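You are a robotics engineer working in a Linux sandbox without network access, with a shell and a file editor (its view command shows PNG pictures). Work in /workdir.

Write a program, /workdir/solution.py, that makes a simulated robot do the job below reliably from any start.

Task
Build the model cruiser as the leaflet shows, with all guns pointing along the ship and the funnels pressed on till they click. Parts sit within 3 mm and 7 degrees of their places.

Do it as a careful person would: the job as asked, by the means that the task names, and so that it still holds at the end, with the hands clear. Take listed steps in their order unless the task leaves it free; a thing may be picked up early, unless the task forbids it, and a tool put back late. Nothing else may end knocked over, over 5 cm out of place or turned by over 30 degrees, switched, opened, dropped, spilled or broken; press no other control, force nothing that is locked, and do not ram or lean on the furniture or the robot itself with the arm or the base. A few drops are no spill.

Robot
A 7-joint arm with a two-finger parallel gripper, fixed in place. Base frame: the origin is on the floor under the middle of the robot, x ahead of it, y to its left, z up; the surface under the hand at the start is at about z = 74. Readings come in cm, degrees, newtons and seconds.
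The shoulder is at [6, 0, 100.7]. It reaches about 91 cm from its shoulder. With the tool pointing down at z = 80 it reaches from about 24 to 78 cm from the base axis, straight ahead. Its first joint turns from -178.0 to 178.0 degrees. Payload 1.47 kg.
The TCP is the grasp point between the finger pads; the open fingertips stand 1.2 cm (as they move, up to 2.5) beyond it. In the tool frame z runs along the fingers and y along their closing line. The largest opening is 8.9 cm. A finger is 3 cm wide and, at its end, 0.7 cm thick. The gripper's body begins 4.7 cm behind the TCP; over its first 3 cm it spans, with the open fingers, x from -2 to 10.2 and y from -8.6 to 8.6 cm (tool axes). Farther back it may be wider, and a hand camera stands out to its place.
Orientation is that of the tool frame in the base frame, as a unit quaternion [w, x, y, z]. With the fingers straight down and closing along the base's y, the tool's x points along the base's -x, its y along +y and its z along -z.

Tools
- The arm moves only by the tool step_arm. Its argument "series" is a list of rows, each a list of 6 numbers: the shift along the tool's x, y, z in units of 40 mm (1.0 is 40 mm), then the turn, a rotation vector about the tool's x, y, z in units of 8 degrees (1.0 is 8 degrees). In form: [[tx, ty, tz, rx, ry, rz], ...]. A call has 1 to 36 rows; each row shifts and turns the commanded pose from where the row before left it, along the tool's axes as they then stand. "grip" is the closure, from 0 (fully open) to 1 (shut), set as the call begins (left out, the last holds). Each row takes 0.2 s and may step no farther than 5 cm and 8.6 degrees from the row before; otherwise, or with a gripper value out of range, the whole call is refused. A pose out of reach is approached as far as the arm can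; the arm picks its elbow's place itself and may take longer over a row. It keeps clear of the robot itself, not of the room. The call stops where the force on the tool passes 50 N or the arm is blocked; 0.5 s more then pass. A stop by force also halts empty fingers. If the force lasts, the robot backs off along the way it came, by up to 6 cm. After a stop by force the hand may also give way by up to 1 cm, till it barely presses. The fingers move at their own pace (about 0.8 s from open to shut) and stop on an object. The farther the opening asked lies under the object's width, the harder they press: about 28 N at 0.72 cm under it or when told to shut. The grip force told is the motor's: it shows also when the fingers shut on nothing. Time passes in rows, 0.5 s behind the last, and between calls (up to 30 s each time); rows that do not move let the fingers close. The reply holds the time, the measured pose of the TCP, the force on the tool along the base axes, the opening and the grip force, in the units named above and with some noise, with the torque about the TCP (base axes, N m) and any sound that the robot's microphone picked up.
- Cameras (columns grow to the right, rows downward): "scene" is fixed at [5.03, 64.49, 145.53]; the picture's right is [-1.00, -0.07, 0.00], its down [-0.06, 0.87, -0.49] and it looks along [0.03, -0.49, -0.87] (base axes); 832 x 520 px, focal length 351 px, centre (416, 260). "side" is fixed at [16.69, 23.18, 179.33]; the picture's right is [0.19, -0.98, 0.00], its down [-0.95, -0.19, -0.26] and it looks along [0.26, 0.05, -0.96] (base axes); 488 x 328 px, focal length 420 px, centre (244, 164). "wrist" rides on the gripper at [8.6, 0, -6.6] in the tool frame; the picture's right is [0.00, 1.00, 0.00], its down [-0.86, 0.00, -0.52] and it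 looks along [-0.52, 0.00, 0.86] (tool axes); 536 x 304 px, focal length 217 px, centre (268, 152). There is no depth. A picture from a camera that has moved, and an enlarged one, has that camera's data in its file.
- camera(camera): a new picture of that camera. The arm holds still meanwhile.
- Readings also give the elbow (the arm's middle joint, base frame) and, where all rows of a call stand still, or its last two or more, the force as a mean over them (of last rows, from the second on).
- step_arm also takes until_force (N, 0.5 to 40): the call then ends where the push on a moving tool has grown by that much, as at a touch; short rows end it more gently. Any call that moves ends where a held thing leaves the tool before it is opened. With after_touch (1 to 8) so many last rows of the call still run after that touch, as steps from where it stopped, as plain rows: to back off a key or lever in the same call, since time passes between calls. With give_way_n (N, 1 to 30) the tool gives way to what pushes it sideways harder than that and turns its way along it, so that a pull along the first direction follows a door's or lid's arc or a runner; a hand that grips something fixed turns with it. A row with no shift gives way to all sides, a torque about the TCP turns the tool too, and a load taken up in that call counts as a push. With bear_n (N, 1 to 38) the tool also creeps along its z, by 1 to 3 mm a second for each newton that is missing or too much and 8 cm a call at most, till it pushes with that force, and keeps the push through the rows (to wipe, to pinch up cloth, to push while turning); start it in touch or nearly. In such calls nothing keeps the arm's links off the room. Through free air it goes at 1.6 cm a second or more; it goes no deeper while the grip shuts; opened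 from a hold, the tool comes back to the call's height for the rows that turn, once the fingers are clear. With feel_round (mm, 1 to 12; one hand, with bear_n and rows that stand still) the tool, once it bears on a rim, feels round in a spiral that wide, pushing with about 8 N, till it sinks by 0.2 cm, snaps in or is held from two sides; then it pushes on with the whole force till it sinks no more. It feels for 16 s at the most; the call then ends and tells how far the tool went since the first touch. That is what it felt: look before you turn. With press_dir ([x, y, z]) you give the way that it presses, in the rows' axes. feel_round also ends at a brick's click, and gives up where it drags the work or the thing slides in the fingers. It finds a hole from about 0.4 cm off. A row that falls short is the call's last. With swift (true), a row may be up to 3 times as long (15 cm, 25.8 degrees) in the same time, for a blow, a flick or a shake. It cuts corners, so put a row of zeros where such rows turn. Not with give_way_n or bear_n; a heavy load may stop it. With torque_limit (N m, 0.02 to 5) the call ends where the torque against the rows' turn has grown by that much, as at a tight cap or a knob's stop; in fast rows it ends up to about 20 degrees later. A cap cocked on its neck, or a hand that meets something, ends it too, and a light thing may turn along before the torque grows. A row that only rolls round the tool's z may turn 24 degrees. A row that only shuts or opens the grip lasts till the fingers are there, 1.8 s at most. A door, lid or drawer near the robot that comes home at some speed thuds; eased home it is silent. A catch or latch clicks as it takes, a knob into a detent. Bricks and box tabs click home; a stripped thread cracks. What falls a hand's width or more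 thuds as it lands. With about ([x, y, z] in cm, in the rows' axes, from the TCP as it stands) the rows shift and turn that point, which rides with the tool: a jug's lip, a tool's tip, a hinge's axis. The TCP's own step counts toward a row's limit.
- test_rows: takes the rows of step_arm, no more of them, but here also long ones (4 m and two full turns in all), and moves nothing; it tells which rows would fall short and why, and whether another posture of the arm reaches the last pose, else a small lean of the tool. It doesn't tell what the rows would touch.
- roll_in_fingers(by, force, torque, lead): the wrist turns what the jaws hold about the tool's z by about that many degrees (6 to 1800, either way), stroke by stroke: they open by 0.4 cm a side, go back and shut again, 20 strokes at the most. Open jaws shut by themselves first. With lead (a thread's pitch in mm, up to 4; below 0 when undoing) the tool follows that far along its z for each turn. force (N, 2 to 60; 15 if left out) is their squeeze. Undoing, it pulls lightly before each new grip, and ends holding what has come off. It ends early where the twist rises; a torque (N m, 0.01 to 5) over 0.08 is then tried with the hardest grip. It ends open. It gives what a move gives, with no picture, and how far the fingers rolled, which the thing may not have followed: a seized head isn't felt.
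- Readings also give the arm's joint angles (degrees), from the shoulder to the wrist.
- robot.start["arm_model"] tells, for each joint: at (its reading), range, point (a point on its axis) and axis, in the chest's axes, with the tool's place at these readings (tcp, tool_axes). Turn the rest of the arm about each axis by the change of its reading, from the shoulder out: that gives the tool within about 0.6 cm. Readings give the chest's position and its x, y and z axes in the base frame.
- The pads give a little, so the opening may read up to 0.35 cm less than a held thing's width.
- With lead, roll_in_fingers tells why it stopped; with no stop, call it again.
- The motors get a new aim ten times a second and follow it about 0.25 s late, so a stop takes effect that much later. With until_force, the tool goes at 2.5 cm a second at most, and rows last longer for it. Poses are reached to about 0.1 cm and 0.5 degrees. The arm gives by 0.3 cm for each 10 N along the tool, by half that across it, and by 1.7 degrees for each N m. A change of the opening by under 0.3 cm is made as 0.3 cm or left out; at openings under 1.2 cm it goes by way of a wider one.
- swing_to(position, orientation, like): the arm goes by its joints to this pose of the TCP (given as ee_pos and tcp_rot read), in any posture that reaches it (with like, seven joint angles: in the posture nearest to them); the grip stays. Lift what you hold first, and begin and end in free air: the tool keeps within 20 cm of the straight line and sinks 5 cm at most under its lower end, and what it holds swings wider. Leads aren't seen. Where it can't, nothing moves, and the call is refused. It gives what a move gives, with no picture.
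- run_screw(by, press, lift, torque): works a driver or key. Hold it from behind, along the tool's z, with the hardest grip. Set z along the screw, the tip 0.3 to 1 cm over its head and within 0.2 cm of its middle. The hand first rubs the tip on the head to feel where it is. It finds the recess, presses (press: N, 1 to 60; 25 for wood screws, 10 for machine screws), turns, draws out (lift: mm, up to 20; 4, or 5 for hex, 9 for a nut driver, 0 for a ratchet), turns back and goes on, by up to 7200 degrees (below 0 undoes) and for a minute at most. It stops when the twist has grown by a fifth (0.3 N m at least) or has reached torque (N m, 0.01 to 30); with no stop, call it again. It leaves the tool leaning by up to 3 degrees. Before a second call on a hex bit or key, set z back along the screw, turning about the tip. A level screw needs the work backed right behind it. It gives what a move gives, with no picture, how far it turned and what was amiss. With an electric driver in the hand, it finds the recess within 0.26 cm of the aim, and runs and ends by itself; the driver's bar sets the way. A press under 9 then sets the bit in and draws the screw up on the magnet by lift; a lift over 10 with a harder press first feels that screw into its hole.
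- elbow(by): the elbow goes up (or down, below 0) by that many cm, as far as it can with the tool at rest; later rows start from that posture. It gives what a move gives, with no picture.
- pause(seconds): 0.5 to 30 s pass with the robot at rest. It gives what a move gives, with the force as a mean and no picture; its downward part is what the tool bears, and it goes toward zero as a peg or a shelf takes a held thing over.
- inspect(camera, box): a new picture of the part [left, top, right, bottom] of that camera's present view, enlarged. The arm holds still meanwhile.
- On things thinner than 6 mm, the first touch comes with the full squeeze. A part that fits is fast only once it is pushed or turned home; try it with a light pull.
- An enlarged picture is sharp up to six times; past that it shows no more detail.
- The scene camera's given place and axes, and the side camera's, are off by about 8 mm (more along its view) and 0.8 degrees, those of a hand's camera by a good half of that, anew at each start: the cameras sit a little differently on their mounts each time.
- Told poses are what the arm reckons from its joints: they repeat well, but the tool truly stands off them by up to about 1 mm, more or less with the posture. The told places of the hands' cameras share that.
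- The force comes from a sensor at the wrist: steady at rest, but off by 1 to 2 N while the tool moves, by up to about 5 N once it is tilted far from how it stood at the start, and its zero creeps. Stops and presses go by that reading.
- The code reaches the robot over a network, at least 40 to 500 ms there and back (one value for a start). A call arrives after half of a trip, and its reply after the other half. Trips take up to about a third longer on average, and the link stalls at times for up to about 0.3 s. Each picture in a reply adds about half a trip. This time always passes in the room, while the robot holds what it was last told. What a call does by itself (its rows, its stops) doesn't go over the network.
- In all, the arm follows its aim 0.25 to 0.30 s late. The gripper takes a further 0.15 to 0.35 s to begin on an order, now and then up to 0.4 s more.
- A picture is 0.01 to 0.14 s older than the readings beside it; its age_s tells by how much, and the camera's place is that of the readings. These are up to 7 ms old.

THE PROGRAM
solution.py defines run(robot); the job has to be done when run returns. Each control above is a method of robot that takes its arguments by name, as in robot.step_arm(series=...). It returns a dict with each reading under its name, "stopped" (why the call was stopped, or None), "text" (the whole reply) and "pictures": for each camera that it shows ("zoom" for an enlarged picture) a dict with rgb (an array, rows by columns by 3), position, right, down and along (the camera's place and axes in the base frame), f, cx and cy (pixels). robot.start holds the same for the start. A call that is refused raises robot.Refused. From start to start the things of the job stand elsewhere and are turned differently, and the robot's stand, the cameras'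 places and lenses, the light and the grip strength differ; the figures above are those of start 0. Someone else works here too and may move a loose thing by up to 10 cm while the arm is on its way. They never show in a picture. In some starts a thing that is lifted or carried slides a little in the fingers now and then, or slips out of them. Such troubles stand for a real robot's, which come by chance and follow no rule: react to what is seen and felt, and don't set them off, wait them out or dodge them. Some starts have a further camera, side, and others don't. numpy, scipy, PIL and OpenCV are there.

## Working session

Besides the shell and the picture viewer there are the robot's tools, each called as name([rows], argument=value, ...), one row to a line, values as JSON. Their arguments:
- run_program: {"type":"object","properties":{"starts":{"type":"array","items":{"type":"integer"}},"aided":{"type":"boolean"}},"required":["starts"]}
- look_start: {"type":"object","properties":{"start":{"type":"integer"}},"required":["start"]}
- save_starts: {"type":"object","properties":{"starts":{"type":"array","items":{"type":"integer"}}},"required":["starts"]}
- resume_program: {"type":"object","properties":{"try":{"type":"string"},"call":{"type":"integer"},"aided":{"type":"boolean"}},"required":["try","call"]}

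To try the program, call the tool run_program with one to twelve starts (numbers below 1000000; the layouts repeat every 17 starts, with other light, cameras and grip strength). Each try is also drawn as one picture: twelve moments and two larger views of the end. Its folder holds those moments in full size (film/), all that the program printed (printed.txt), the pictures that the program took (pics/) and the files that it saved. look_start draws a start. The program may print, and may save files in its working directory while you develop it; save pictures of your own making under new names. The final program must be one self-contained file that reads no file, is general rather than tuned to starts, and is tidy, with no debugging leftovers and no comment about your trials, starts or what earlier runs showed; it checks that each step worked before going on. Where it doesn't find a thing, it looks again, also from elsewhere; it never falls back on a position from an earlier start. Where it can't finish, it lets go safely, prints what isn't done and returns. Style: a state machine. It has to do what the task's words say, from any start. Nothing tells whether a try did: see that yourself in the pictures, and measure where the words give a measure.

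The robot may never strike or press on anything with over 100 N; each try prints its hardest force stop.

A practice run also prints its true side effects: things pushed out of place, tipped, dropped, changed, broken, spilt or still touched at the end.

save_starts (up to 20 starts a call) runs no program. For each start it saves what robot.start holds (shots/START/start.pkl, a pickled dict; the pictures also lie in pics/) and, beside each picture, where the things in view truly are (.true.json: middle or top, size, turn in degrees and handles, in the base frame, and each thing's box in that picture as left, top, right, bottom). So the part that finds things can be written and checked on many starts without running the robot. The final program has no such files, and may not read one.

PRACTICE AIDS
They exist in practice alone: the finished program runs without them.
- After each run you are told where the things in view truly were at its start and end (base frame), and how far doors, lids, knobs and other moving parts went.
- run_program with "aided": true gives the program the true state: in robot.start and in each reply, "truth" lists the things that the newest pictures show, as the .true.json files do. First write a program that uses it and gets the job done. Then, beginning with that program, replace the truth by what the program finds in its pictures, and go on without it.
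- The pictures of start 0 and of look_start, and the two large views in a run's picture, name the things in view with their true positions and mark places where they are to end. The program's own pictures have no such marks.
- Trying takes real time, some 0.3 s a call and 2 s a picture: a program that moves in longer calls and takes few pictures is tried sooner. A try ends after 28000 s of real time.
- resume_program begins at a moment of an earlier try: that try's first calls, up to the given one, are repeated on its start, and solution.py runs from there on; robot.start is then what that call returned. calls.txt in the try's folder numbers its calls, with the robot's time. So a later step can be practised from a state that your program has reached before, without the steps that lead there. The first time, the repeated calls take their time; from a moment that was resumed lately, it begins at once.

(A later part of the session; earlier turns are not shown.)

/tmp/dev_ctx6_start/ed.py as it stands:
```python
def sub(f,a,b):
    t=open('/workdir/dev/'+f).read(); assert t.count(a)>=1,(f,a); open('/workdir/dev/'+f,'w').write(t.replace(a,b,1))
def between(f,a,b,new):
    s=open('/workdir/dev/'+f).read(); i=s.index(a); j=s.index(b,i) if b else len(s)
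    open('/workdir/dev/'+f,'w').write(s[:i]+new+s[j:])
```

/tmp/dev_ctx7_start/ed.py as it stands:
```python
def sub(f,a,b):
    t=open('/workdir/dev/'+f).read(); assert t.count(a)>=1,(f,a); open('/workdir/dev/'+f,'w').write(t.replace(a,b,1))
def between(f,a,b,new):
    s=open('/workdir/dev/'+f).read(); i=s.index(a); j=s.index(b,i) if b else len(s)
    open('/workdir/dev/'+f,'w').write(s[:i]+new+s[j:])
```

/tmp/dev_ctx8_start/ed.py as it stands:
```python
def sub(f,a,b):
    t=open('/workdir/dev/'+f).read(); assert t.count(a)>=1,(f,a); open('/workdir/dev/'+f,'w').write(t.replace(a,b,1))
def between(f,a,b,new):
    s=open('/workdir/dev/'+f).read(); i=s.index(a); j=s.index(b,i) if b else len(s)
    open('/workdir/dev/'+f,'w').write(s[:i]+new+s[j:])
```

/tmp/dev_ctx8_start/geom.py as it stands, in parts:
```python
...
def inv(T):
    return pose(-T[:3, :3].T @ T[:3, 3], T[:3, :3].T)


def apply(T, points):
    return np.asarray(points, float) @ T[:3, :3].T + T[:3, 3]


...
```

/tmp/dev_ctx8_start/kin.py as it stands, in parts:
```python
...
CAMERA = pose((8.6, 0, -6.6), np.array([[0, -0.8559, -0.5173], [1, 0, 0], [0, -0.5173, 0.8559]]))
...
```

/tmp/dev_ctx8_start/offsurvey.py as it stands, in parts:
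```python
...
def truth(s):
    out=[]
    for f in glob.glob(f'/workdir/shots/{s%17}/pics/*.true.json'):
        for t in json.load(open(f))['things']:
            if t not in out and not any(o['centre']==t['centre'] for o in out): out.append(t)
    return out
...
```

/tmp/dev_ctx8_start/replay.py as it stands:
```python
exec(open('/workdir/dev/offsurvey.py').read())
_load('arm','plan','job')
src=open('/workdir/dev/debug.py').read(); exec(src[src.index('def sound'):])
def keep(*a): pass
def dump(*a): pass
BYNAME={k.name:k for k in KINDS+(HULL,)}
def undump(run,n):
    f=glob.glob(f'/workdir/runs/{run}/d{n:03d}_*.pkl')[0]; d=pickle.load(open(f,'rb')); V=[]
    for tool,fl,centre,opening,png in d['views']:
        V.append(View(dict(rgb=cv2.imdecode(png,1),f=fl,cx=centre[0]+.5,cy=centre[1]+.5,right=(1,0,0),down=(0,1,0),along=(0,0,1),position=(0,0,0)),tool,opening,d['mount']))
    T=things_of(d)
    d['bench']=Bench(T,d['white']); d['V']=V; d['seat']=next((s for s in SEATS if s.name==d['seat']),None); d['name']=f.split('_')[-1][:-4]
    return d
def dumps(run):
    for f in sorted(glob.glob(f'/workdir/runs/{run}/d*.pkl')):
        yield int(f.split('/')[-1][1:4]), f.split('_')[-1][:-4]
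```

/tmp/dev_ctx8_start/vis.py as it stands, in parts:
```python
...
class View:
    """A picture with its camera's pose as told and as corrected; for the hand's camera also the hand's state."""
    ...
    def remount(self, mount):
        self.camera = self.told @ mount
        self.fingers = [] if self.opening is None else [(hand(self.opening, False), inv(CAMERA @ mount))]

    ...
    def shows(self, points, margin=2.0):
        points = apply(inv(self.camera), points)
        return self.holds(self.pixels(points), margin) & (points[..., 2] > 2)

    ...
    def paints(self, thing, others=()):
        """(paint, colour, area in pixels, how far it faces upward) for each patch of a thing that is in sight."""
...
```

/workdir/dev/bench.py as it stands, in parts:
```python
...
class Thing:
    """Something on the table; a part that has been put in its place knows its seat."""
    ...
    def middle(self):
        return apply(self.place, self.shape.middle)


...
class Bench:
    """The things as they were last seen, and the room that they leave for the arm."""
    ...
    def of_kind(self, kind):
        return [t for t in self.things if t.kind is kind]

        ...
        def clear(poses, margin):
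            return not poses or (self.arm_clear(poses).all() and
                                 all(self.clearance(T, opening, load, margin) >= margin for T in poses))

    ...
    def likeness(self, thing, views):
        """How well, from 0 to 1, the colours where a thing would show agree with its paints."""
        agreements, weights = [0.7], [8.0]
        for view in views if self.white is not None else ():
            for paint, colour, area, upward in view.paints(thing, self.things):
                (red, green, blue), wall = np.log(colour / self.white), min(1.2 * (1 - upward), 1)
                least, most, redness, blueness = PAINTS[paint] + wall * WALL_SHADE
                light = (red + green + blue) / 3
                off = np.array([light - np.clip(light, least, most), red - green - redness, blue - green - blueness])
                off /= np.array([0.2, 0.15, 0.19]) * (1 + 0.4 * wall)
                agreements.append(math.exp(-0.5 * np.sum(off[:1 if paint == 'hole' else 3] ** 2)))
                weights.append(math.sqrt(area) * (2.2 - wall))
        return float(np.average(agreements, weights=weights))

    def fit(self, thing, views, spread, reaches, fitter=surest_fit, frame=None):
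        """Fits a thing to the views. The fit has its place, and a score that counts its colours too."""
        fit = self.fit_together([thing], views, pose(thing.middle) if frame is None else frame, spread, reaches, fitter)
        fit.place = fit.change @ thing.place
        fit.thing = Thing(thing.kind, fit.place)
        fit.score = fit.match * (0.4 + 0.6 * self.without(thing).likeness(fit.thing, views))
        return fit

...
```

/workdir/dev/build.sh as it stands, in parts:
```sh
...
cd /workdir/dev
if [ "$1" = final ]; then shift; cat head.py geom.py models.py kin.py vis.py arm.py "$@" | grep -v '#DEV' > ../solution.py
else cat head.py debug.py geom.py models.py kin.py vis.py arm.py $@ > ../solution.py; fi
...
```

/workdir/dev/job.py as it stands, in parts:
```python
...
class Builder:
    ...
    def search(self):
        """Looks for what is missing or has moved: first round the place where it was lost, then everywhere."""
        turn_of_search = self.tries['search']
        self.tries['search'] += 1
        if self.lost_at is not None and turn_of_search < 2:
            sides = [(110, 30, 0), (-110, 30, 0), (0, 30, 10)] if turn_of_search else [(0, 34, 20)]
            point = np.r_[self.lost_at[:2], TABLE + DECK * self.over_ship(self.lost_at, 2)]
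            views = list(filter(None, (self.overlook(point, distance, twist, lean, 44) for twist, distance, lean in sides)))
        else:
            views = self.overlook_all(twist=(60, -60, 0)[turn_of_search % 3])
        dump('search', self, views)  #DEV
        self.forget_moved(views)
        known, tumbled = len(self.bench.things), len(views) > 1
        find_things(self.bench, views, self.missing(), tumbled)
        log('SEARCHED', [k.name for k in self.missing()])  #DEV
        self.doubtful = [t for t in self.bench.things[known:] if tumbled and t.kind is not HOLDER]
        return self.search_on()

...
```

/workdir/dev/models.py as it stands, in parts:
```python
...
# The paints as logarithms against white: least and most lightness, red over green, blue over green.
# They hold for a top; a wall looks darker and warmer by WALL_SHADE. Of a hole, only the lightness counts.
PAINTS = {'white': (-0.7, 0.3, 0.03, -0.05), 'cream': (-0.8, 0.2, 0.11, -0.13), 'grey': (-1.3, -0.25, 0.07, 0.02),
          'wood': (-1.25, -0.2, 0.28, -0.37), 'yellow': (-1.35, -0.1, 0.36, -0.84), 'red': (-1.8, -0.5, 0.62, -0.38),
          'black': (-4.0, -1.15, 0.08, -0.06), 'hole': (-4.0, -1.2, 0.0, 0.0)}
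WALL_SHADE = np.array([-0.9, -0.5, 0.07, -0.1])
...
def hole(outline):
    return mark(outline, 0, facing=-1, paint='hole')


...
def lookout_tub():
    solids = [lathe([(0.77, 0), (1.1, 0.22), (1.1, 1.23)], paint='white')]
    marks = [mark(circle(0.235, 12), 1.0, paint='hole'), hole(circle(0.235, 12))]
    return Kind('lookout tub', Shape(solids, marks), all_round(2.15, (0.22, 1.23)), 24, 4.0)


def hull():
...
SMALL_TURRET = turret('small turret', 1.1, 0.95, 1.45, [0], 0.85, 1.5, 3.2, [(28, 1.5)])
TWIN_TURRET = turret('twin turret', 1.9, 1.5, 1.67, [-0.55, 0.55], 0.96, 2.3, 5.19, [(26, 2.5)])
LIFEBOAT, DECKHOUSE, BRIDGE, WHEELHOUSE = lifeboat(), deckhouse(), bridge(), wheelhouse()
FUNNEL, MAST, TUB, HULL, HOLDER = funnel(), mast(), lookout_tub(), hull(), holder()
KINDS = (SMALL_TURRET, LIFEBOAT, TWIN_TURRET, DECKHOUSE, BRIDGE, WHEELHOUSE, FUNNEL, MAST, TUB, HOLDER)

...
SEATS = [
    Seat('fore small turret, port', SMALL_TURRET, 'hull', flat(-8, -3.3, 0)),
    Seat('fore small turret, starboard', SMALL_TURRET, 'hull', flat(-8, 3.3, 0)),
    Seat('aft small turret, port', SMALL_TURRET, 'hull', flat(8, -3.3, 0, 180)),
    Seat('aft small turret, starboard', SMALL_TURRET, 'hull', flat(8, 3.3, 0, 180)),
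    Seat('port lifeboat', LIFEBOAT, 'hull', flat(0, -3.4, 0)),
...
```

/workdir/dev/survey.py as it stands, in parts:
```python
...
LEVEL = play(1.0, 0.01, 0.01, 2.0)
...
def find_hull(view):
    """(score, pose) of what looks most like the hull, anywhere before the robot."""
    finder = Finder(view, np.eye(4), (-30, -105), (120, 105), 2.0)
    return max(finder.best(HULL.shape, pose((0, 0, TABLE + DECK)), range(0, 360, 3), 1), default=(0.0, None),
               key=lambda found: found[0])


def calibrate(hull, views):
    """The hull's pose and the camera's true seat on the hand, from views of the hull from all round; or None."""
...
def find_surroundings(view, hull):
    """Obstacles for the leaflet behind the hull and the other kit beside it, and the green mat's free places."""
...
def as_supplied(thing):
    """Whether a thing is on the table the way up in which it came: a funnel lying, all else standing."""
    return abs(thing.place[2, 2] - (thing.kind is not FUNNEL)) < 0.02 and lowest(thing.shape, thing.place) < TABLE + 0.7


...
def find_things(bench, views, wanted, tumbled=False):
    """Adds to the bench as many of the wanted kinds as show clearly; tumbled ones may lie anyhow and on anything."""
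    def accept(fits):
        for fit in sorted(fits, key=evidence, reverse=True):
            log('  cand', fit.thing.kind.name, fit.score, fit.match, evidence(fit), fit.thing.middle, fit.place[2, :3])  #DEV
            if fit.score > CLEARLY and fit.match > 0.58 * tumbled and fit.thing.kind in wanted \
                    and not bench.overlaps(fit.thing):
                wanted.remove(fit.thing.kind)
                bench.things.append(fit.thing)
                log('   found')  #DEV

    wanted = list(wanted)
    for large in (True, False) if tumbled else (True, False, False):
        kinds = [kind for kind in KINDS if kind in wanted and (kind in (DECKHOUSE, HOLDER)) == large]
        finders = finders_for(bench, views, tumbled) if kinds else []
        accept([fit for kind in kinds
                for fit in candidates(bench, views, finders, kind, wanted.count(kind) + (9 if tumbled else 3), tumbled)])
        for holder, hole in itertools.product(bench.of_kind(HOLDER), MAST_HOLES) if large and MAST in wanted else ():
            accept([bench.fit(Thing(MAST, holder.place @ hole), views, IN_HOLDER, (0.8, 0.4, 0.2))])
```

```bash
cd /workdir; for s in 60 61 64; do echo == $s;  grep -v '\*' /tmp/o$s.txt | head -0; grep -E 'mast' /tmp/o$s.txt | head -8; grep '\*' /tmp/o$s.txt | awk '{print $3,$4}' | sort | awk '{printf "%s; ", $0}'; echo; done; cat dev/vis.py
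```

```text
== 60
   9.7   cand mast holder 0.439 0.471 2.235 [32.16 46.88 75.46] [-0.01  0.    1.  ]
   9.7   cand mast holder 0.416 0.448 2.035 [40.16 38.37 75.39] [0.01 0.   1.  ]
   9.7   cand mast holder 0.371 0.412 1.2 [34.21 44.52 75.25] [-0.01 -0.    1.  ]
bridge 0.768; deckhouse 0.766; funnel 0.735; funnel 0.797; funnel 0.842; lifeboat 0.687; lifeboat 0.819; lookout tub; lookout tub; small turret; small turret; small turret; small turret; twin turret; twin turret; wheelhouse 0.689; 
== 61
   9.2   cand mast holder 0.51 0.55 3.208 [47.51 33.34 75.2 ] [-0.02 -0.    1.  ]
   9.2   cand mast holder 0.507 0.545 3.201 [46.33 34.53 75.23] [0.02 0.   1.  ]
   9.2   cand mast holder 0.463 0.526 2.692 [40.14 40.41 75.03] [ 0. -0.  1.]
   9.2   cand mast holder 0.387 0.439 1.428 [37.93 42.65 75.12] [-0. -0.  1.]
bridge 0.699; deckhouse 0.725; funnel 0.73; funnel 0.731; funnel 0.77; lifeboat 0.686; lifeboat 0.743; lookout tub; lookout tub; small turret; small turret; small turret; small turret; twin turret; twin turret; wheelhouse 0.73; 
== 64
   9.9   cand mast holder 0.406 0.435 1.861 [37.81 40.03 75.28] [-0.02 -0.    1.  ]
   9.9   cand mast holder 0.409 0.435 1.756 [30.24 48.74 75.37] [ 0.02 -0.    1.  ]
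   9.9   cand mast holder 0.373 0.396 1.178 [32.09 46.44 75.26] [-0. -0.  1.]
   9.9   cand mast holder 0.357 0.397 0.992 [39.26 38.33 75.34] [-0.01 -0.    1.  ]
bridge 0.714; deckhouse 0.713; funnel 0.773; funnel 0.816; funnel 0.818; lifeboat 0.675; lifeboat 0.846; lookout tub; lookout tub; small turret; small turret; small turret; small turret; twin turret; twin turret; wheelhouse 0.702; 
# ---------------------------------------------------------------- seeing

class View:
    """A picture with its camera's pose as told and as corrected; for the hand's camera also the hand's state."""

    def __init__(self, picture, tool=None, opening=None, mount=np.eye(4)):
        u, _, v = np.linalg.svd(np.c_[picture['right'], picture['down'], picture['along']])
        self.told = pose(picture['position'], u @ v) if tool is None else tool @ CAMERA
        self.tool, self.opening = tool, opening
        self.raw = np.asarray(picture['rgb'])  #DEV
        self.f = float(picture['f'])
        self.centre = np.array([picture['cx'], picture['cy']], float) - 0.5
        self.image = cv2.GaussianBlur(np.asarray(picture['rgb'], np.float32), (0, 0), 0.7)
        self.size = np.array(self.image.shape[1::-1])
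        self.remount(mount)

    def remount(self, mount):
        self.camera = self.told @ mount
        self.fingers = [] if self.opening is None else [(hand(self.opening, False), inv(CAMERA @ mount))]

    def pixels(self, points):
        """Where points of the camera's frame show."""
        return self.centre + self.f * points[..., :2] / np.maximum(points[..., 2:], 0.5)

    def holds(self, pixels, margin=2.0):
        return ((pixels >= margin) & (pixels <= self.size - 1 - margin)).all(-1)

    def shows(self, points, margin=2.0):
        points = apply(inv(self.camera), points)
        return self.holds(self.pixels(points), margin) & (points[..., 2] > 2)

    def colours(self, pixels):
        pixels = np.asarray(pixels, np.float32)
        grid = pixels.reshape(len(pixels), -1, 2)
        found = cv2.remap(self.image, grid, None, cv2.INTER_LINEAR, borderMode=cv2.BORDER_REPLICATE)
        return found.reshape(pixels.shape[:-1] + (3,))

    def edges_across(self, pixels, normals, reach, keep=3):
        """The offsets and the strengths (0 to 1) of the clearest edges along each normal."""
        steps = np.arange(-reach - 2, reach + 3)
        sideways = normals[:, ::-1] * (1, -1)
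        grid = (pixels[:, None, None] + steps[:, None, None] * normals[:, None, None]
                + np.array([-2.0, 0.0, 2.0])[:, None] * sideways[:, None, None])
        profile = self.colours(grid).mean(2)
        slope = np.linalg.norm(profile[:, 2:] - profile[:, :-2], axis=2)
        left, middle, right = slope[:, :-2], slope[:, 1:-1], slope[:, 2:]
        contrast = middle / (5.0 + 0.07 * profile[:, 2:-2].mean(2))
        contrast[(middle < left) | (middle <= right)] = 0
        places = steps[2:-2] + (0.5 * (left - right) / np.minimum(left - 2 * middle + right, -1e-6)).clip(-1, 1)
        best = np.argsort(-contrast, axis=1)[:, :keep]
        contrast = np.take_along_axis(contrast, best, 1)
        return np.take_along_axis(places, best, 1), contrast ** 3 / (1 + contrast ** 3)

    def sighting(self, shape, place, others=()):
        back = inv(self.camera)
        return Sighting(self, shape, back @ place, self.fingers + [(t.shape, back @ t.place) for t in others])

    def unhidden(self, things):
        """A mask of the pixels that neither the hand nor these things take up."""
        mask = np.ones(self.image.shape[:2], np.uint8)
        for shape, place in self.fingers + [(t.shape, inv(self.camera) @ t.place) for t in things]:
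            for corners in (apply(place, solid.corners) for solid in shape.solids):
                if corners[:, 2].min() > 0.5:
                    cv2.fillConvexPoly(mask, cv2.convexHull(self.pixels(corners).round().astype(np.int32)), 0)
        return mask

    def paints(self, thing, others=()):
        """(paint, colour, area in pixels, how far it faces upward) for each patch of a thing that is in sight."""
        shape, sighting = thing.shape, self.sighting(thing.shape, thing.place, others)
        points, faces = (np.concatenate([patch[k] for patch in shape.patches]) for k in (1, 2))
        which = np.repeat(np.arange(len(shape.patches)), [len(patch.points) for patch in shape.patches])
        eye, seen = inv(sighting.place)[:3, 3], apply(sighting.place, points)
        areas = (faces * unit(eye - points)).sum(1)
        keep = areas > 0.25 * np.linalg.norm(faces, axis=1)
        keep[keep] = ~shape.hides(eye, points[keep]) & sighting.unblocked(seen[keep])
        colours, areas = self.colours(self.pixels(seen)) + 4, areas * (self.f / seen[:, 2]) ** 2
        found = [(patch.paint, keep & (which == k)) for k, patch in enumerate(shape.patches)]
        return [(paint, np.median(colours[own], axis=0), areas[own].sum(), np.median(unit(faces[own]) @ thing.place[2, :3]))
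                for paint, own in found if areas[own].sum() > 8]


class Sighting:
    """A shape in a view, with its pose in the camera's frame.

    blockers are the shapes, with such poses, that may hide it; swell is by how much blur makes it look fatter.
    """

    def __init__(self, view, shape, place, blockers=(), swell=0.0):
        self.view, self.shape, self.place, self.blockers, self.swell = view, shape, place, blockers, swell

    def points(self, index):
        return apply(self.place, self.shape.points[index] + self.swell * self.shape.outward[index])

    def unblocked(self, points):
        """Which points of the camera's frame are in the picture, with no blocker before them."""
        keep = self.view.holds(self.view.pixels(points), 3) & (points[:, 2] > 2)
        for shape, place in self.blockers:
            back = inv(place)
            if keep.any():
                keep[keep] = ~shape.hides(back[:3, 3], apply(back, points[keep]))
        return keep

    def pixels(self, index):
        return self.view.pixels(self.points(index))

    def samples(self):
        """The edge points in sight: indices, pixels, normals, lengths (px) and pixels per cm."""
        index = self.shape.visible(inv(self.place)[:3, 3])
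        index = index[self.unblocked(apply(self.place, self.shape.points[index]))]
        points = self.points(index)
        pixels = self.view.pixels(points)
        run = (self.view.pixels(points + 0.01 * self.shape.tangents[index] @ self.place[:3, :3].T) - pixels) / 0.01
        lengths = np.linalg.norm(run, axis=1) * self.shape.lengths[index]
        return index, pixels, unit(run)[:, ::-1] * (1, -1), lengths, self.view.f / points[:, 2]


class Fit:
    """Values that bring the edges of shapes onto those in the pictures.

    model(values) gives the sightings; spread is how far each value is expected to lie from 0;
    reaches are the distances (cm) within which edges are looked for, round by round.
    Of the length (cm) of the edges that are in sight, the share match is found in the pictures.
    """

    def __init__(self, model, spread, reaches):
        self.spread, self.values = np.asarray(spread, float), np.zeros(len(spread))
        self.match = self.length = 0.0
        for reach in reaches:
            self.improve(model, reach)

    def improve(self, model, reach):
        sightings = model(self.values)
        moved = [model(self.values + 1e-3 * e) for e in np.eye(len(self.values))]
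        rows = []
        for k, sighting in enumerate(sightings):
            index, pixels, normals, lengths, scale = sighting.samples()
            if len(index):
                slopes = np.stack([((m[k].pixels(index) - pixels) * normals).sum(1) / 1e-3 for m in moved], 1)
                span = int(np.clip(reach * np.median(scale), 3, 60))
                offsets, strengths = sighting.view.edges_across(pixels, normals, span, 3 if span < 12 else 5)
                pad = ((0, 0), (0, 5 - offsets.shape[1]))
                rows.append((slopes, np.pad(offsets, pad), np.pad(strengths, pad), lengths, scale,
                             np.full(len(index), span)))
        if not rows:
            self.match = self.length = 0.0
            return
        slopes, offsets, strengths, lengths, scale, span = map(np.concatenate, zip(*rows))
        noise = np.hypot(0.6, 0.012 * scale)
        step = np.zeros(len(self.values))
        for share in (0.6, 0.6, 0.5, 0.4, 0.3, 0.3, 0.2, 0.2):
            width = np.maximum(share * span, noise)
            left = offsets - (slopes @ step)[:, None]
            odds = strengths * np.exp(-0.5 * (left / width[:, None]) ** 2)
            odds /= odds.sum(1, keepdims=True) + 0.25
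            weight = lengths / (15.0 * noise * width)
            normal = (slopes * (weight * odds.sum(1))[:, None]).T @ slopes + np.diag(self.spread ** -2)
            pull = slopes.T @ (weight * (odds * offsets).sum(1)) - self.values / self.spread ** 2
            step = np.linalg.solve(normal, pull)
        self.values = self.values + step
        left = offsets - (slopes @ step)[:, None]
        found = (strengths * np.exp(-0.5 * (left / (1.6 * noise[:, None])) ** 2)).max(1)
        self.length = float((lengths / scale).sum())
        self.match = float((found * lengths / scale).sum() / self.length)


def surest_fit(model, spread, reaches):
    """The better of two fits: one that looks far for its edges, and one that trusts where it starts."""
    far, near = Fit(model, spread, reaches), Fit(model, spread, reaches[len(reaches) // 2:] + reaches[-1:])
    return far if far.match > near.match else near


class Finder:
    """Looks for shapes in a view by the directions of their edges, on level planes over a region."""

    LAYER = 0.4

    def __init__(self, view, frame, low, high, scale, known=()):
        self.view, self.frame, self.low, self.scale = view, frame, np.array(low, float), scale
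        self.size = [fft.next_fast_len(int(n)) for n in (np.array(high) - low)[::-1] * scale]
        self.grid = self.low + np.moveaxis(np.indices(self.size)[::-1], 0, -1) / scale
        self.mask = cv2.erode(view.unhidden(known), np.ones((5, 5), np.uint8), borderValue=0)
        self.fields = {}

    def field(self, layer):
        """The spectrum of the edges' doubled angles on one plane."""
        if layer not in self.fields:
            plane = np.dstack([self.grid, np.full(self.size, layer * self.LAYER)])
            points = apply(inv(self.view.camera) @ self.frame, plane)
            pixels = self.view.pixels(points).astype(np.float32)
            usable = (cv2.remap(self.mask, pixels, None, cv2.INTER_NEAREST) > 0) & (points[..., 2] > 2)
            depth = np.median(points[usable][:, 2]) if usable.any() else 1e3
            picture = cv2.GaussianBlur(self.view.image, (0, 0), max(0.3, 0.4 * self.view.f / depth / self.scale))
            level = np.sqrt(cv2.remap(picture, pixels, None, cv2.INTER_LINEAR, borderMode=cv2.BORDER_REPLICATE))
            down, across = np.gradient(level, axis=(0, 1))
            real, imaginary, energy = (cv2.GaussianBlur(a.sum(2), (0, 0), 0.7) for a in
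                                       (across ** 2 - down ** 2, 2 * across * down, across ** 2 + down ** 2))
            field = (real + 1j * imaginary) / (energy + 0.25) * usable
            self.fields[layer] = fft.fft2(field.astype(np.complex64))
        return self.fields[layer]

    def best(self, shape, rest, yaws, count, within=np.inf):
        """The best (score, pose) for a shape that has the pose rest, turned by one of the yaws."""
        index = shape.visible(apply(inv(rest), (0, 0, 1e4)))
        points, run = apply(rest, shape.points[index]), shape.tangents[index] @ rest[:3, :3].T
        weights = -(run[:, 0] + 1j * run[:, 1]) ** 2 * shape.lengths[index]
        weights /= np.abs(weights).sum()
        layers = np.round(points[:, 2] / self.LAYER).astype(int)
        used = [k for k in set(layers) if np.abs(weights[layers == k]).sum() > 0.06]
        layers = np.array(used)[np.abs(layers[:, None] - used).argmin(1)]
        top, top_yaw = np.zeros(self.size, np.float32), np.zeros(self.size)
        for yaw in yaws:
            spin = np.exp(1j * yaw * DEG)
            spots = (points[:, 0] + 1j * points[:, 1]) * spin * self.scale
            cells = np.round([spots.imag, spots.real]).astype(int) % np.array(self.size)[:, None]
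            spectrum = 0
            for layer in used:
                template = np.zeros(self.size, np.complex64)
                np.add.at(template, tuple(cells[:, layers == layer]), weights[layers == layer] * spin ** 2)
                spectrum = spectrum + self.field(layer) * fft.fft2(template).conj()
            score = fft.ifft2(spectrum).real
            top_yaw[score > top] = yaw
            top = np.maximum(top, score)
        top[np.linalg.norm(self.grid, axis=2) > within] = 0
        peaks = np.argwhere((top == ndimage.maximum_filter(top, int(1.5 * self.scale) | 1)) & (top > 0.08))
        peaks = sorted(map(tuple, peaks), key=lambda cell: -top[cell])[:count]
        return [(float(top[cell]), self.frame @ flat(*self.grid[cell], 0, top_yaw[cell]) @ rest) for cell in peaks]
```

```bash
cd /workdir; cat dev/offsurvey.py dev/off.py; ls runs/029_start59 | head -20; ls runs/029_start59/pics | head -30; ls runs | tail -40 | tr '\n' ' '; du -sh runs; df -h /workdir | tail -1
```

```text
exec(open('/workdir/dev/off.py').read())
_load('bench','survey')
import time,os
def log(*a): print(*a)
def truth(s):
    out=[]
    for f in glob.glob(f'/workdir/shots/{s%17}/pics/*.true.json'):
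        for t in json.load(open(f))['things']:
            if t not in out and not any(o['centre']==t['centre'] for o in out): out.append(t)
    return out
def load(run,s):
    fs=[f for f in sorted(glob.glob(f'/workdir/runs/{run}_start{s}/pics/*.png')) if '/000_' not in f][:11]
    P=[pic(f) for f in fs]; V=[View(p,opening=8.88) for p in P]
    sc,H=find_hull(V[0]); hull=Thing(HULL,H); bench=Bench([hull])
    hull.place=bench.fit(hull,V[:1],LEVEL,(1.2,.6,.4)).place
    hull.place,M=calibrate(hull,[V[i] for i in (0,1,5,6,7,8,9,10)]); fit=1
    V=[View(p,None,8.88,M) for p in P]
    return bench,hull,V,fit
# offline helpers
import json,glob,sys,pickle
def _load(*names):
    for n in names: exec(compile(open(f'/workdir/dev/{n}.py').read(),n,'exec'),globals())
_load('head','geom')
np.set_printoptions(precision=3,suppress=True,linewidth=170)
def pic(f):
    c=json.load(open(f[:-3]+'json')); c={k:(np.array(v) if isinstance(v,list) else v) for k,v in c.items()}
    c['rgb']=cv2.imread(f)[:,:,::-1].copy(); c['file']=f; return c
def ortho(R):
    u,_,v=np.linalg.svd(R); return u@v
def campose(c): return pose(c['position'],ortho(np.c_[c['right'],c['down'],c['along']]))
def rect(c,T,mount,xr,yr,s=40,grid=1.0,gamma=0.7):
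    a,b=np.meshgrid(np.arange(xr[0],xr[1],1/s),np.arange(yr[1],yr[0],-1/s))
    P=apply(inv(campose(c)@mount)@T,np.stack([a,b,0*a],-1))
    u=c['cx']+c['f']*P[...,0]/P[...,2]-.5; v=c['cy']+c['f']*P[...,1]/P[...,2]-.5
    o=cv2.remap(c['rgb'][:,:,::-1].copy(),u.astype('f4'),v.astype('f4'),cv2.INTER_CUBIC)
    o=(255*(o/255.)**gamma).astype('u1')
    if grid:
        for x in np.arange(np.ceil(xr[0]/grid),xr[1]/grid)*grid:
            for y in np.arange(np.ceil(yr[0]/grid),yr[1]/grid)*grid:
                cv2.circle(o,(int(round((x-xr[0])*s)),int(round((yr[1]-y)*s))),1,(0,0,255) if x*y==0 else (255,0,0),-1)
    return o
_load('models','kin','vis')
def draw(s,k=1,crop=True,gamma=0.7):
    im=(255*(s.view.image[:,:,::-1].clip(0,255)/255.)**gamma).astype('u1'); im=cv2.resize(im,None,fx=k,fy=k,interpolation=cv2.INTER_CUBIC)
    i,px,*_=s.samples()
    for u,v in (px+.5)*k-.5: 
        if 0<=int(round(v))<im.shape[0] and 0<=int(round(u))<im.shape[1]: cv2.circle(im,(int(round(u*8)),int(round(v*8))),5,(255,0,255),-1,cv2.LINE_AA,3)
    return im
def sheet(ims,cols,name='m'):
    h=max(i.shape[0] for i in ims); w=max(i.shape[1] for i in ims)
    ims=[np.pad(i,((0,h-i.shape[0]),(0,w-i.shape[1]),(0,0))) for i in ims]
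    while len(ims)%cols: ims.append(np.zeros_like(ims[0]))
    cv2.imwrite(f'/workdir/v/{name}.png',np.vstack([np.hstack(ims[i:i+cols]) for i in range(0,len(ims),cols)]))
def zooms(run): return [pic(f) for f in sorted(glob.glob(f'/workdir/runs/{run}*/pics/*zoom.png'))]
calls.txt
d001_search.pkl
film
film.png
log.txt
pics
printed.txt
solution.py
000_scene.json
000_scene.png
000_side.json
000_side.png
000_wrist.json
000_wrist.png
004_wrist.json
004_wrist.png
008_zoom.json
008_zoom.png
012_zoom.json
012_zoom.png
015_zoom.json
015_zoom.png
019_zoom.json
019_zoom.png
025_zoom.json
025_zoom.png
029_zoom.json
029_zoom.png
034_zoom.json
034_zoom.png
038_zoom.json
038_zoom.png
042_zoom.json
042_zoom.png
046_zoom.json
046_zoom.png
050_zoom.json
050_zoom.png
013_start25 014_start0 015_start0 015_start26 016_start6 017_start13 017_start6 018_start13 018_start22 018_start6 019_start0 019_start26 020_start26 020_start3 021_start1 021_start26 022_start26 023_start26 024_start26 025_start1 025_start27 025_start28 025_start29 025_start30 025_start31 025_start32 025_start33 026_start16 027_start45 027_start46 027_start48 027_start50 028_start42 028_start43 028_start44 028_start47 029_start59 029_start60 029_start61 029_start64 2.4G	runs
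/dev/vda        252G  3.9G   78G   5% /
```

```bash
cd /workdir; python3 - <<'E'
exec(open('dev/ed.py').read())
between('survey.py','''    for large in (True, False) if tumbled''','''        finders = finders_for''','''    for group in [KINDS[:1], KINDS[1:2]] + [KINDS[2:]] * (1 if tumbled else 2):
        kinds = [kind for kind in group if kind in wanted]
''')
sub('survey.py','if large and MAST in wanted else ()','if HOLDER in group and MAST in wanted else ()')
sub('models.py','KINDS = (SMALL_TURRET, LIFEBOAT, TWIN_TURRET, DECKHOUSE, BRIDGE, WHEELHOUSE, FUNNEL, MAST, TUB, HOLDER)','KINDS = (DECKHOUSE, HOLDER, SMALL_TURRET, LIFEBOAT, TWIN_TURRET, BRIDGE, WHEELHOUSE, FUNNEL, MAST, TUB)')
E
grep -n "KINDS" dev/*.py | grep -v "loose(\*KINDS)" | cut -c1-150
cat > /tmp/sv.py <<'E'
exec(open('/workdir/dev/replay.py').read())
import sys
LOGS=[]
def log(*a): LOGS.append(a)
def survey_of(run):
    fs=[f for f in sorted(glob.glob(f'/workdir/runs/{run}/pics/*.png')) if '/000_' not in f]
    k=max(i for i,f in enumerate(fs[:4]) if 'wrist' in f); fs=fs[k:k+11]
    P=[pic(f) for f in fs]; V=[View(p,opening=8.88) for p in P]
    for v in V: v.tool=v.told@inv(CAMERA)
    sc,H=find_hull(V[0]); hull=Thing(HULL,H); bench=Bench([hull])
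    hull.place=bench.fit(hull,V[:1],LEVEL,(1.2,.6,.4)).place
    obstacles,spots=find_surroundings(V[0],hull); bench.things+=obstacles
    of=[v for v in V if v.shows(apply(hull.place,hull.shape.points)).mean()>.25]
    hull.place,M=calibrate(hull,of)
    for v in V: v.remount(M)
    bench.white=np.median([c for v in of for p,c,a,u in v.paints(hull) if p=='white' and u>.9 and a>200],axis=0)
    return bench,V[1:7]
if __name__=='__main__':
  for run in sys.argv[1:]:
    bench,V=survey_of(run); LOGS.clear(); t0=time.time()
    want=[s.kind for s in SEATS]+[HOLDER]
    find_things(bench,V,want)
    for t in bench.things:
        if t.kind in want: want.remove(t.kind)
    found=[(LOGS[i-1][1],round(LOGS[i-1][2],2)) for i,l in enumerate(LOGS) if l[0]=='   found']
    tr=truth(int(run.split('start')[1]))
    bad=[(t.kind.name,t.middle.round(1)) for t in bench.things if t.kind in KINDS and t.kind not in (FUNNEL,HOLDER) and min(np.linalg.norm(np.array(o['centre'])[:2]-t.middle[:2]) for o in tr if t.kind.name in o['name'])>.5]
    print(run,'%.0fs'%(time.time()-t0),'missing',[k.name for k in want],'weak',sorted(found,key=lambda f:f[1])[:4],'bad',bad,flush=True)
    if os.environ.get('M'):
        for m in bench.of_kind(MAST)[:2]:
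            for v in V:
                for p,c,a,u in v.paints(m,bench.things): l=np.log(c/bench.white); print('    ',p,'%.0f %.1f'%(a,u),np.array([l.mean(),l[0]-l[1],l[2]-l[1]]).round(2))
E
M=1 python3 /tmp/sv.py 029_start59 029_start60 > /tmp/a.txt & M=1 python3 /tmp/sv.py 029_start61 029_start64 > /tmp/b.txt; wait; cat /tmp/a.txt /tmp/b.txt
```

```text
dev/debug.py:47:            out.append(Thing(next(k for k in KINDS + (HULL,) if k.name == name), place)); out[-1].seat = next((s for s in SEATS if s.n
dev/models.py:159:KINDS = (DECKHOUSE, HOLDER, SMALL_TURRET, LIFEBOAT, TWIN_TURRET, BRIDGE, WHEELHOUSE, FUNNEL, MAST, TUB)
dev/replay.py:6:BYNAME={k.name:k for k in KINDS+(HULL,)}
dev/survey.py:224:    for group in [KINDS[:1], KINDS[1:2]] + [KINDS[2:]] * (1 if tumbled else 2):
029_start59 12s missing ['mast'] weak [('mast', 0.45), ('small turret', 0.69), ('twin turret', 0.71), ('twin turret', 0.71)] bad []
     yellow 45 1.0 [-0.69  0.34 -0.49]
     black 15 0.2 [-1.69  0.38 -0.5 ]
029_start60 12s missing [] weak [('mast', 0.61), ('mast', 0.65), ('lifeboat', 0.68), ('lookout tub', 0.7)] bad []
     yellow 16 -0.0 [-1.16  0.44 -0.91]
     yellow 47 1.0 [-0.57  0.25 -0.57]
     black 68 0.2 [-1.95  0.44 -0.43]
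     yellow 202 0.0 [-1.75  0.59 -1.04]
     yellow 170 -0.0 [-1.45  0.55 -0.82]
     yellow 38 1.0 [-0.83  0.37 -0.5 ]
     black 87 0.2 [-1.8   0.2  -0.01]
029_start61 11s missing [] weak [('mast', 0.59), ('mast', 0.66), ('lifeboat', 0.68), ('bridge', 0.7)] bad []
     yellow 198 -0.0 [-1.3   0.53 -0.77]
     yellow 49 1.0 [-0.66  0.3  -0.43]
     black 105 0.2 [-1.84  0.12  0.09]
     yellow 248 -0.0 [-1.69  0.63 -1.04]
     yellow 171 -0.0 [-1.38  0.54 -0.79]
     yellow 38 1.0 [-0.83  0.35 -0.57]
     black 88 0.2 [-1.64  0.4  -0.52]
029_start64 11s missing [] weak [('small turret', 0.63), ('mast', 0.64), ('lookout tub', 0.65), ('mast', 0.66)] bad []
     yellow 110 -0.0 [-1.23  0.51 -0.8 ]
     yellow 51 1.0 [-0.73  0.39 -0.53]
     black 95 0.2 [-1.75  0.11  0.  ]
     yellow 217 -0.0 [-1.66  0.59 -0.87]
     yellow 128 -0.0 [-1.49  0.55 -0.8 ]
     yellow 40 1.0 [-0.91  0.42 -0.56]
     black 88 0.2 [-1.84  0.3  -0.28]
```

```bash
cd /workdir; python3 - <<'E'
exec(open('dev/ed.py').read())
sub('models.py',"""'black': (-4.0, -1.15, 0.08, -0.06), 'hole': (-4.0, -1.2, 0.0, 0.0)}""","""'black': (-4.0, -1.2, 0.0, 0.0)}""")
sub('models.py',"Of a hole, only the lightness counts.","Of black, only the lightness counts.")
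sub('models.py',"facing=-1, paint='hole')","facing=-1, paint='black')")
sub('models.py',"1.0, paint='hole')","1.0, paint='black')")
sub('bench.py',"if paint == 'hole' else","if paint == 'black' else")
E
grep -n "'hole'" dev/*.py; python3 /tmp/sv.py 029_start59 025_start1 025_start27 025_start28 025_start29 025_start30 025_start31 025_start32 025_start33 026_start16 020_start3  > /tmp/a.txt 2>&1 & python3 /tmp/sv.py 027_start45 027_start46 027_start48 027_start50 028_start42 028_start43 028_start44 028_start47 018_start22 018_start6 019_start0 > /tmp/b.txt 2>&1; wait; cat /tmp/a.txt /tmp/b.txt
```

```text
029_start59 12s missing ['mast'] weak [('mast', 0.5), ('small turret', 0.69), ('twin turret', 0.71), ('twin turret', 0.71)] bad []
025_start1 10s missing [] weak [('lifeboat', 0.62), ('mast', 0.65), ('mast', 0.69), ('lifeboat', 0.71)] bad []
025_start27 12s missing [] weak [('small turret', 0.6), ('twin turret', 0.61), ('deckhouse', 0.65), ('twin turret', 0.65)] bad []
025_start28 12s missing ['mast'] weak [('mast', 0.54), ('lifeboat', 0.7), ('small turret', 0.73), ('funnel', 0.73)] bad []
025_start29 12s missing [] weak [('mast', 0.53), ('mast', 0.6), ('bridge', 0.63), ('small turret', 0.63)] bad []
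025_start30 14s missing [] weak [('small turret', 0.54), ('twin turret', 0.57), ('twin turret', 0.59), ('small turret', 0.61)] bad []
025_start31 10s missing [] weak [('mast', 0.64), ('lifeboat', 0.66), ('mast', 0.67), ('lifeboat', 0.67)] bad []
025_start32 10s missing [] weak [('mast', 0.68), ('twin turret', 0.68), ('small turret', 0.68), ('small turret', 0.68)] bad []
025_start33 12s missing [] weak [('mast', 0.57), ('deckhouse', 0.62), ('mast', 0.64), ('twin turret', 0.65)] bad []
Traceback (most recent call last):
  File "/tmp/sv.py", line 20, in <module>
    bench,V=survey_of(run); LOGS.clear(); t0=time.time()
            ~~~~~~~~~^^^^^
  File "/tmp/sv.py", line 7, in survey_of
    k=max(i for i,f in enumerate(fs[:4]) if 'wrist' in f); fs=fs[k:k+11]
ValueError: max() iterable argument is empty
027_start45 11s missing [] weak [('mast', 0.43), ('mast', 0.44), ('twin turret', 0.7), ('lifeboat', 0.71)] bad []
027_start46 11s missing [] weak [('mast', 0.52), ('mast', 0.62), ('small turret', 0.64), ('lifeboat', 0.65)] bad []
027_start48 12s missing [] weak [('small turret', 0.55), ('twin turret', 0.59), ('mast', 0.63), ('small turret', 0.65)] bad []
027_start50 12s missing [] weak [('deckhouse', 0.62), ('mast', 0.63), ('bridge', 0.64), ('small turret', 0.65)] bad []
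028_start42 13s missing [] weak [('mast', 0.5), ('mast', 0.53), ('twin turret', 0.62), ('twin turret', 0.65)] bad []
028_start43 12s missing [] weak [('lifeboat', 0.65), ('mast', 0.69), ('deckhouse', 0.7), ('lookout tub', 0.7)] bad []
028_start44 12s missing [] weak [('bridge', 0.66), ('deckhouse', 0.7), ('lifeboat', 0.7), ('funnel', 0.71)] bad []
028_start47 12s missing [] weak [('bridge', 0.61), ('deckhouse', 0.68), ('mast', 0.7), ('twin turret', 0.7)] bad []
018_start22 10s missing [] weak [('mast', 0.5), ('mast', 0.55), ('funnel', 0.6), ('funnel', 0.63)] bad []
018_start6 11s missing [] weak [('mast', 0.66), ('small turret', 0.66), ('twin turret', 0.72), ('small turret', 0.72)] bad []
019_start0 9s missing [] weak [('mast', 0.61), ('mast', 0.66), ('lookout tub', 0.68), ('small turret', 0.68)] bad []
```

```bash
cd /workdir; python3 - <<'E'
exec(open('dev/ed.py').read())
sub('job.py',"""        self.doubtful = [t for t in self.bench.things[known:] if tumbled and t.kind is not HOLDER]""",
"""        self.doubtful = [t for t in self.bench.things[known:] if tumbled and not (t.kind in (HOLDER, MAST) and as_supplied(t))]""")
E
dev/b
```

```text
2289 ../solution.py
```

run_program(starts=[59,60,61,64])

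```text
start 59: the program ran to its end; ended at 1053 s after 545 calls; force stops 0; side effects: none; picture: runs/030_start59/film.png
truly, at the start (base frame, cm): cruiser hull middle [55.8, 3.3, 78.3], turned -90.0 degrees; small turret middle [57.4, 32.6, 74.7], turned -79.0 degrees; small turret middle [28.3, 0.8, 74.7], turned -10.0 degrees; small turret middle [36.2, -11.4, 74.7], turned -175.0 degrees; small turret middle [65.9, -14.8, 74.7], turned 155.0 degrees; twin turret middle [66.1, 4.0, 74.8], turned -102.0 degrees; lifeboat middle [30.8, 31.1, 74.7], turned 51.0 degrees; twin turret middle [36.4, -4.8, 74.8], turned -24.0 degrees; lifeboat middle [38.4, -17.7, 74.7], turned -55.0 degrees; deckhouse middle [45.9, -2.8, 75.4], turned -93.0 degrees; bridge middle [41.3, 26.5, 75.0], turned 42.0 degrees; wheelhouse middle [29.4, 8.0, 74.9], turned -138.0 degrees; mast middle [37.5, -27.1, 80.5], turned -65.0 degrees; lookout tub middle [46.1, 16.1, 74.6], turned 105.0 degrees; mast middle [41.8, -25.0, 80.5], turned -65.0 degrees; lookout tub middle [33.8, 23.4, 74.6], turned -125.0 degrees
truly, at the end (base frame, cm): cruiser hull middle [55.8, 3.3, 78.3], turned -90.0 degrees; small turret middle [52.5, 12.3, 81.7], turned -90.0 degrees; small turret middle [59.1, -5.8, 81.7], turned 90.0 degrees; small turret middle [59.1, 12.3, 81.7], turned -90.0 degrees; small turret middle [52.5, -5.8, 81.7], turned 90.0 degrees; twin turret middle [55.8, -16.0, 82.2], turned 90.0 degrees; lifeboat middle [52.4, 3.3, 81.7], turned 90.0 degrees; twin turret middle [55.8, 22.5, 82.2], turned -90.0 degrees; lifeboat middle [59.2, 3.3, 81.7], turned -89.0 degrees; deckhouse middle [55.8, 3.2, 82.4], turned -90.0 degrees; bridge middle [55.8, 12.0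, 84.2], turned -90.0 degrees; wheelhouse middle [55.8, 11.8, 85.7], turned 90.0 degrees; mast middle [55.8, -9.8, 87.1], turned -1.0 degrees; lookout tub middle [55.8, 16.3, 89.8], turned -120.0 degrees; mast middle [55.8, 16.4, 87.1], turned -135.0 degrees; lookout tub middle [55.8, -9.9, 89.8], turned 89.0 degrees
The cruiser is built.

start 60: the program ran to its end; ended at 925 s after 503 calls; force stops 0; side effects: none; picture: runs/030_start60/film.png
truly, at the start (base frame, cm): cruiser hull middle [44.2, 48.8, 78.3], turned -45.0 degrees; small turret middle [37.6, 67.4, 74.7], turned -44.0 degrees; small turret middle [14.4, 56.0, 74.7], turned 27.0 degrees; small turret middle [29.5, 32.5, 74.7], turned 133.0 degrees; small turret middle [28.8, 39.6, 74.7], turned -48.0 degrees; twin turret middle [6.8, 50.5, 74.8], turned 4.0 degrees; lifeboat middle [20.5, 51.7, 74.7], turned 98.0 degrees; twin turret middle [52.1, 11.5, 74.8], turned -140.0 degrees; lifeboat middle [68.2, 41.2, 74.7], turned -12.0 degrees; deckhouse middle [36.9, 41.8, 75.4], turned -47.0 degrees; bridge middle [14.9, 47.6, 75.0], turned -145.0 degrees; wheelhouse middle [41.8, 21.3, 74.9], turned 5.0 degrees; mast middle [58.1, 17.4, 80.5], turned -67.0 degrees; lookout tub middle [36.1, 23.3, 74.6], turned 92.0 degrees; mast middle [62.5, 19.3, 80.5], turned -67.0 degrees; lookout tub middle [23.8, 68.8, 74.6], turned 108.0 degrees
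truly, at the end (base frame, cm): cruiser hull middle [44.2, 48.8, 78.3], turned -45.0 degrees; small turret middle [53.0, 44.7, 81.7], turned 134.0 degrees; small turret middle [35.5, 52.9, 81.7], turned -45.0 degrees; small turret middle [48.3, 40.1, 81.7], turned 135.0 degrees; small turret middle [40.2, 57.6, 81.7], turned -45.0 degrees; twin turret middle [30.6, 62.5, 82.2], turned -45.0 degrees; lifeboat middle [41.8, 46.5, 81.7], turned -45.0 degrees; twin turret middle [57.9, 35.2, 82.2], turned 135.0 degrees; lifeboat middle [46.6, 51.3, 81.7], turned 135.0 degrees; deckhouse middle [44.2, 48.8, 82.4], turned -45.0 degrees; bridge middle [38.0, 55.0, 84.2], turned -45.0 degrees; wheelhouse middle [38.2, 54.9, 85.7], turned -45.0 degrees; lookout tub middle [53.4, 39.6, 89.8], turned -30.0 degrees; mast middle [53.5, 39.6, 87.1], turned -135.0 degrees; lookout tub middle [35.0, 58.2, 89.8], turned 105.0 degrees; funnel middle [48.1, 44.9, 85.9], turned -103.0 degrees
The cruiser is built.

start 61: the program ran to its end; ended at 1154 s after 535 calls; force stops 0; side effects: none; picture: runs/030_start61/film.png
truly, at the start (base frame, cm): cruiser hull middle [49.6, 50.6, 78.3], turned -46.0 degrees; small turret middle [30.3, 56.4, 74.7], turned 111.0 degrees; small turret middle [19.1, 50.2, 74.7], turned -27.0 degrees; small turret middle [81.3, 29.8, 74.7], turned 41.0 degrees; small turret middle [55.1, 16.2, 74.7], turned 74.0 degrees; twin turret middle [22.6, 42.1, 74.8], turned -46.0 degrees; lifeboat middle [44.0, 43.4, 74.7], turned -54.0 degrees; twin turret middle [58.1, 24.1, 74.8], turned 147.0 degrees; lifeboat middle [51.3, 21.7, 74.7], turned 46.0 degrees; deckhouse middle [42.9, 37.8, 75.4], turned -45.0 degrees; bridge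 middle [16.4, 58.6, 75.0], turned -69.0 degrees; wheelhouse middle [42.9, 29.3, 74.9], turned -154.0 degrees; mast middle [66.1, 16.3, 80.5], turned -22.0 degrees; lookout tub middle [49.0, 13.2, 74.6], turned 3.0 degrees; mast middle [67.9, 20.7, 80.5], turned -22.0 degrees; lookout tub middle [53.2, 60.7, 74.6], turned 127.0 degrees
truly, at the end (base frame, cm): cruiser hull middle [49.7, 50.6, 78.3], turned -46.0 degrees; small turret middle [53.6, 41.8, 81.7], turned 134.0 degrees; small turret middle [45.7, 59.4, 81.7], turned -46.0 degrees; small turret middle [58.3, 46.4, 81.7], turned 133.0 degrees; small turret middle [41.0, 54.9, 81.7], turned -46.0 degrees; twin turret middle [63.0, 36.8, 82.2], turned 134.0 degrees; lifeboat middle [52.1, 53.0, 81.7], turned -46.0 degrees; twin turret middle [36.2, 64.5, 82.2], turned -46.0 degrees; lifeboat middle [47.2, 48.3, 81.7], turned -46.0 degrees; deckhouse middle [49.7, 50.7, 82.4], turned -46.0 degrees; bridge middle [43.6, 57.0, 84.2], turned -46.0 degrees; wheelhouse middle [43.7, 56.9, 85.7], turned -46.0 degrees; mast middle [40.6, 60.1, 87.1], turned -46.0 degrees; lookout tub middle [58.7, 41.2, 89.8], turned -74.0 degrees; mast middle [58.7, 41.2, 87.1], turned 44.0 degrees; lookout tub middle [40.6, 60.1, 89.8], turned 109.0 degrees
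The cruiser is built.

start 64: the program ran to its end; ended at 1257 s after 616 calls; force stops 0; side effects: none; picture: runs/030_start64/film.png
truly, at the start (base frame, cm): cruiser hull middle [44.2, 48.8, 78.3], turned -45.0 degrees; small turret middle [7.4, 48.9, 74.7], turned -161.0 degrees; small turret middle [19.9, 57.0, 74.7], turned 44.0 degrees; small turret middle [31.2, 36.7, 74.7], turned -90.0 degrees; small turret middle [70.6, 27.9, 74.7], turned -167.0 degrees; twin turret middle [14.7, 46.9, 74.8], turned -132.0 degrees; lifeboat middle [41.5, 64.6, 74.7], turned 172.0 degrees; twin turret middle [53.0, 24.7, 74.8], turned -75.0 degrees; lifeboat middle [33.0, 30.6, 74.7], turned -148.0 degrees; deckhouse middle [34.7, 43.5, 75.4], turned -49.0 degrees; bridge middle [29.8, 76.2, 75.0], turned -151.0 degrees; wheelhouse middle [24.9, 71.6, 74.9], turned 140.0 degrees; mast middle [59.2, 16.6, 80.5], turned -38.0 degrees; lookout tub middle [65.0, 41.1, 74.6], turned 173.0 degrees; mast middle [62.2, 20.4, 80.5], turned -38.0 degrees; lookout tub middle [18.8, 62.6, 74.6], turned -141.0 degrees
truly, at the end (base frame, cm): cruiser hull middle [44.2, 48.8, 78.3], turned -45.0 degrees; small turret middle [40.2, 57.5, 81.7], turned -45.0 degrees; small turret middle [35.5, 52.9, 81.7], turned -45.0 degrees; small turret middle [48.3, 40.0, 81.7], turned 133.0 degrees; small turret middle [53.0, 44.8, 81.7], turned 135.0 degrees; twin turret middle [57.9, 35.2, 82.2], turned 135.0 degrees; lifeboat middle [46.6, 51.3, 81.7], turned 135.0 degrees; twin turret middle [30.7, 62.4, 82.2], turned -45.0 degrees; lifeboat middle [41.8, 46.5, 81.7], turned -45.0 degrees; deckhouse middle [44.2, 48.9, 82.4], turned -45.0 degrees;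 bridge middle [38.1, 55.1, 84.2], turned -45.0 degrees; wheelhouse middle [38.2, 55.0, 85.7], turned 135.0 degrees; mast middle [53.5, 39.6, 87.1], turned -135.0 degrees; lookout tub middle [53.5, 39.6, 89.8], turned -112.0 degrees; lookout tub middle [34.9, 58.1, 89.8], turned -1.0 degrees; funnel middle [48.1, 45.0, 85.9], turned -45.0 degrees
The cruiser is built.
```

```bash
cd /workdir; cat dev/lg dev/tl dev/rs; for s in 59 60 61 64; do echo == $s; W=150 dev/lg 030_start$s 'DROPPED|NO|SLID|WRONG|GIVEN|MISSED|SEARCHED|STUDIED|FOUND|GONE|REFUSED|PLAN.*False|FETCH'; tail -1 runs/030_start$s/log.txt | cut -c1-20; done
```

```text
#!/bin/bash
# lg run [pattern]: the log without moves
for d in /workdir/runs/$1*; do echo "=== $d"; grep -E "^ *[0-9]+\.[0-9] (${2:-[A-Z]})" $d/log.txt | grep -v "STATE" | cut -c8-${W:-170}; done
#!/usr/bin/env python3
# tl run [from] [to]: the story of a run in short
import sys,re
L=open(f'/workdir/runs/{sys.argv[1]}/log.txt').read().split('\n'); out=[]; prev=''
for l in L:
    l=l[7:]
    if re.match('TROUBLE|DROPPED|GIVEN|MISSED|WRONG|GONE|NO |NOT |REFUSED|FOUND|SLID',l): out.append(l[:90])
    elif l.startswith('PLAN'): out.append(re.sub(r' w .* at ',' ',l)[:80])
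    elif l.startswith('STATE SEARCH'): out.append('search c'+l.split()[-1])
    elif l.startswith('   dump') and prev.startswith('search'): out[-1]+=' d'+l.split()[-1]
    elif l.startswith('   found') and any('TROUBLE' in o for o in out): out[-1]+=' FOUND'+cand
    elif l.startswith('SEEN'): out[-1]+=' seen '+' '.join(l.split()[1:3])
    elif l.startswith('CHECK') and out and out[-1].startswith('PLAN'): out[-1]+=' check '+('ok' if ' True ' in l else 'BAD')
    elif l.startswith('  cand'): cand=l[6:]
    prev=out[-1] if out and l.startswith('STATE SEARCH') else prev if l.startswith('   .') or l.startswith('NO') else ''
a=next((i for i,o in enumerate(out) if o.startswith('TROUBLE')),0)
lo=int(sys.argv[2]) if len(sys.argv)>2 else 0; hi=int(sys.argv[3]) if len(sys.argv)>3 else 10**6
print('\n'.join(re.sub(' +',' ',o) for o in out[a:][lo:hi])); print(len(out)-a)
#!/usr/bin/env python3
# rs run call [extra modules]: build solution.py so that it resumes from that checkpoint
import sys,glob,os
f=glob.glob(f'/workdir/runs/{sys.argv[1]}/c{int(sys.argv[2]):04d}.pkl')[0]
os.system('/workdir/dev/build.sh bench.py survey.py plan.py job.py '+' '.join(sys.argv[3:]))
s=open('/workdir/solution.py').read().replace('RESUME = None','RESUME = %r'%open(f,'rb').read()); open('/workdir/solution.py','w').write(s)
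== 59
=== /workdir/runs/030_start59
SEARCHED []
SEARCHED []
WRONG aft mast
 162.3    . [ 55.36 
== 60
=== /workdir/runs/030_start60
SEARCHED []
 113.1    . [ 54.46 
== 61
=== /workdir/runs/030_start61
FETCH lookout tub 2.12 None True
PLAN lookout tub cost 2.0 w 2.1/3.8 lean 15 15 str 63.6 40.5 tw -9 -130 tilt 0.0 pad [-1.2  0.   2.9] at [53.23 60.68 74.63] False
 129.4    . [ 55.96 
== 64
=== /workdir/runs/030_start64
MISSED [-0.   -0.02  0.04]
GONE small turret [70.54 27.92 74.86]
SEARCHED []
DROPPED deckhouse CARRY [43.99 48.71 87.14] 
SEARCHED []
STUDIED deckhouse 0.703 0.761 [42.59 48.63 83.36] [-0.   -0.76  0.65]
WRONG fore small turret, port
PLAN deckhouse cost 9.6 w 5.9/7.6 lean 12 37 str 61.4 53.7 tw 4 -165 tilt 0.0 pad [-2.8 -3.3  4. ] at [42.59 48.63 83.36] False
 173.9    . [ 54.51 
```

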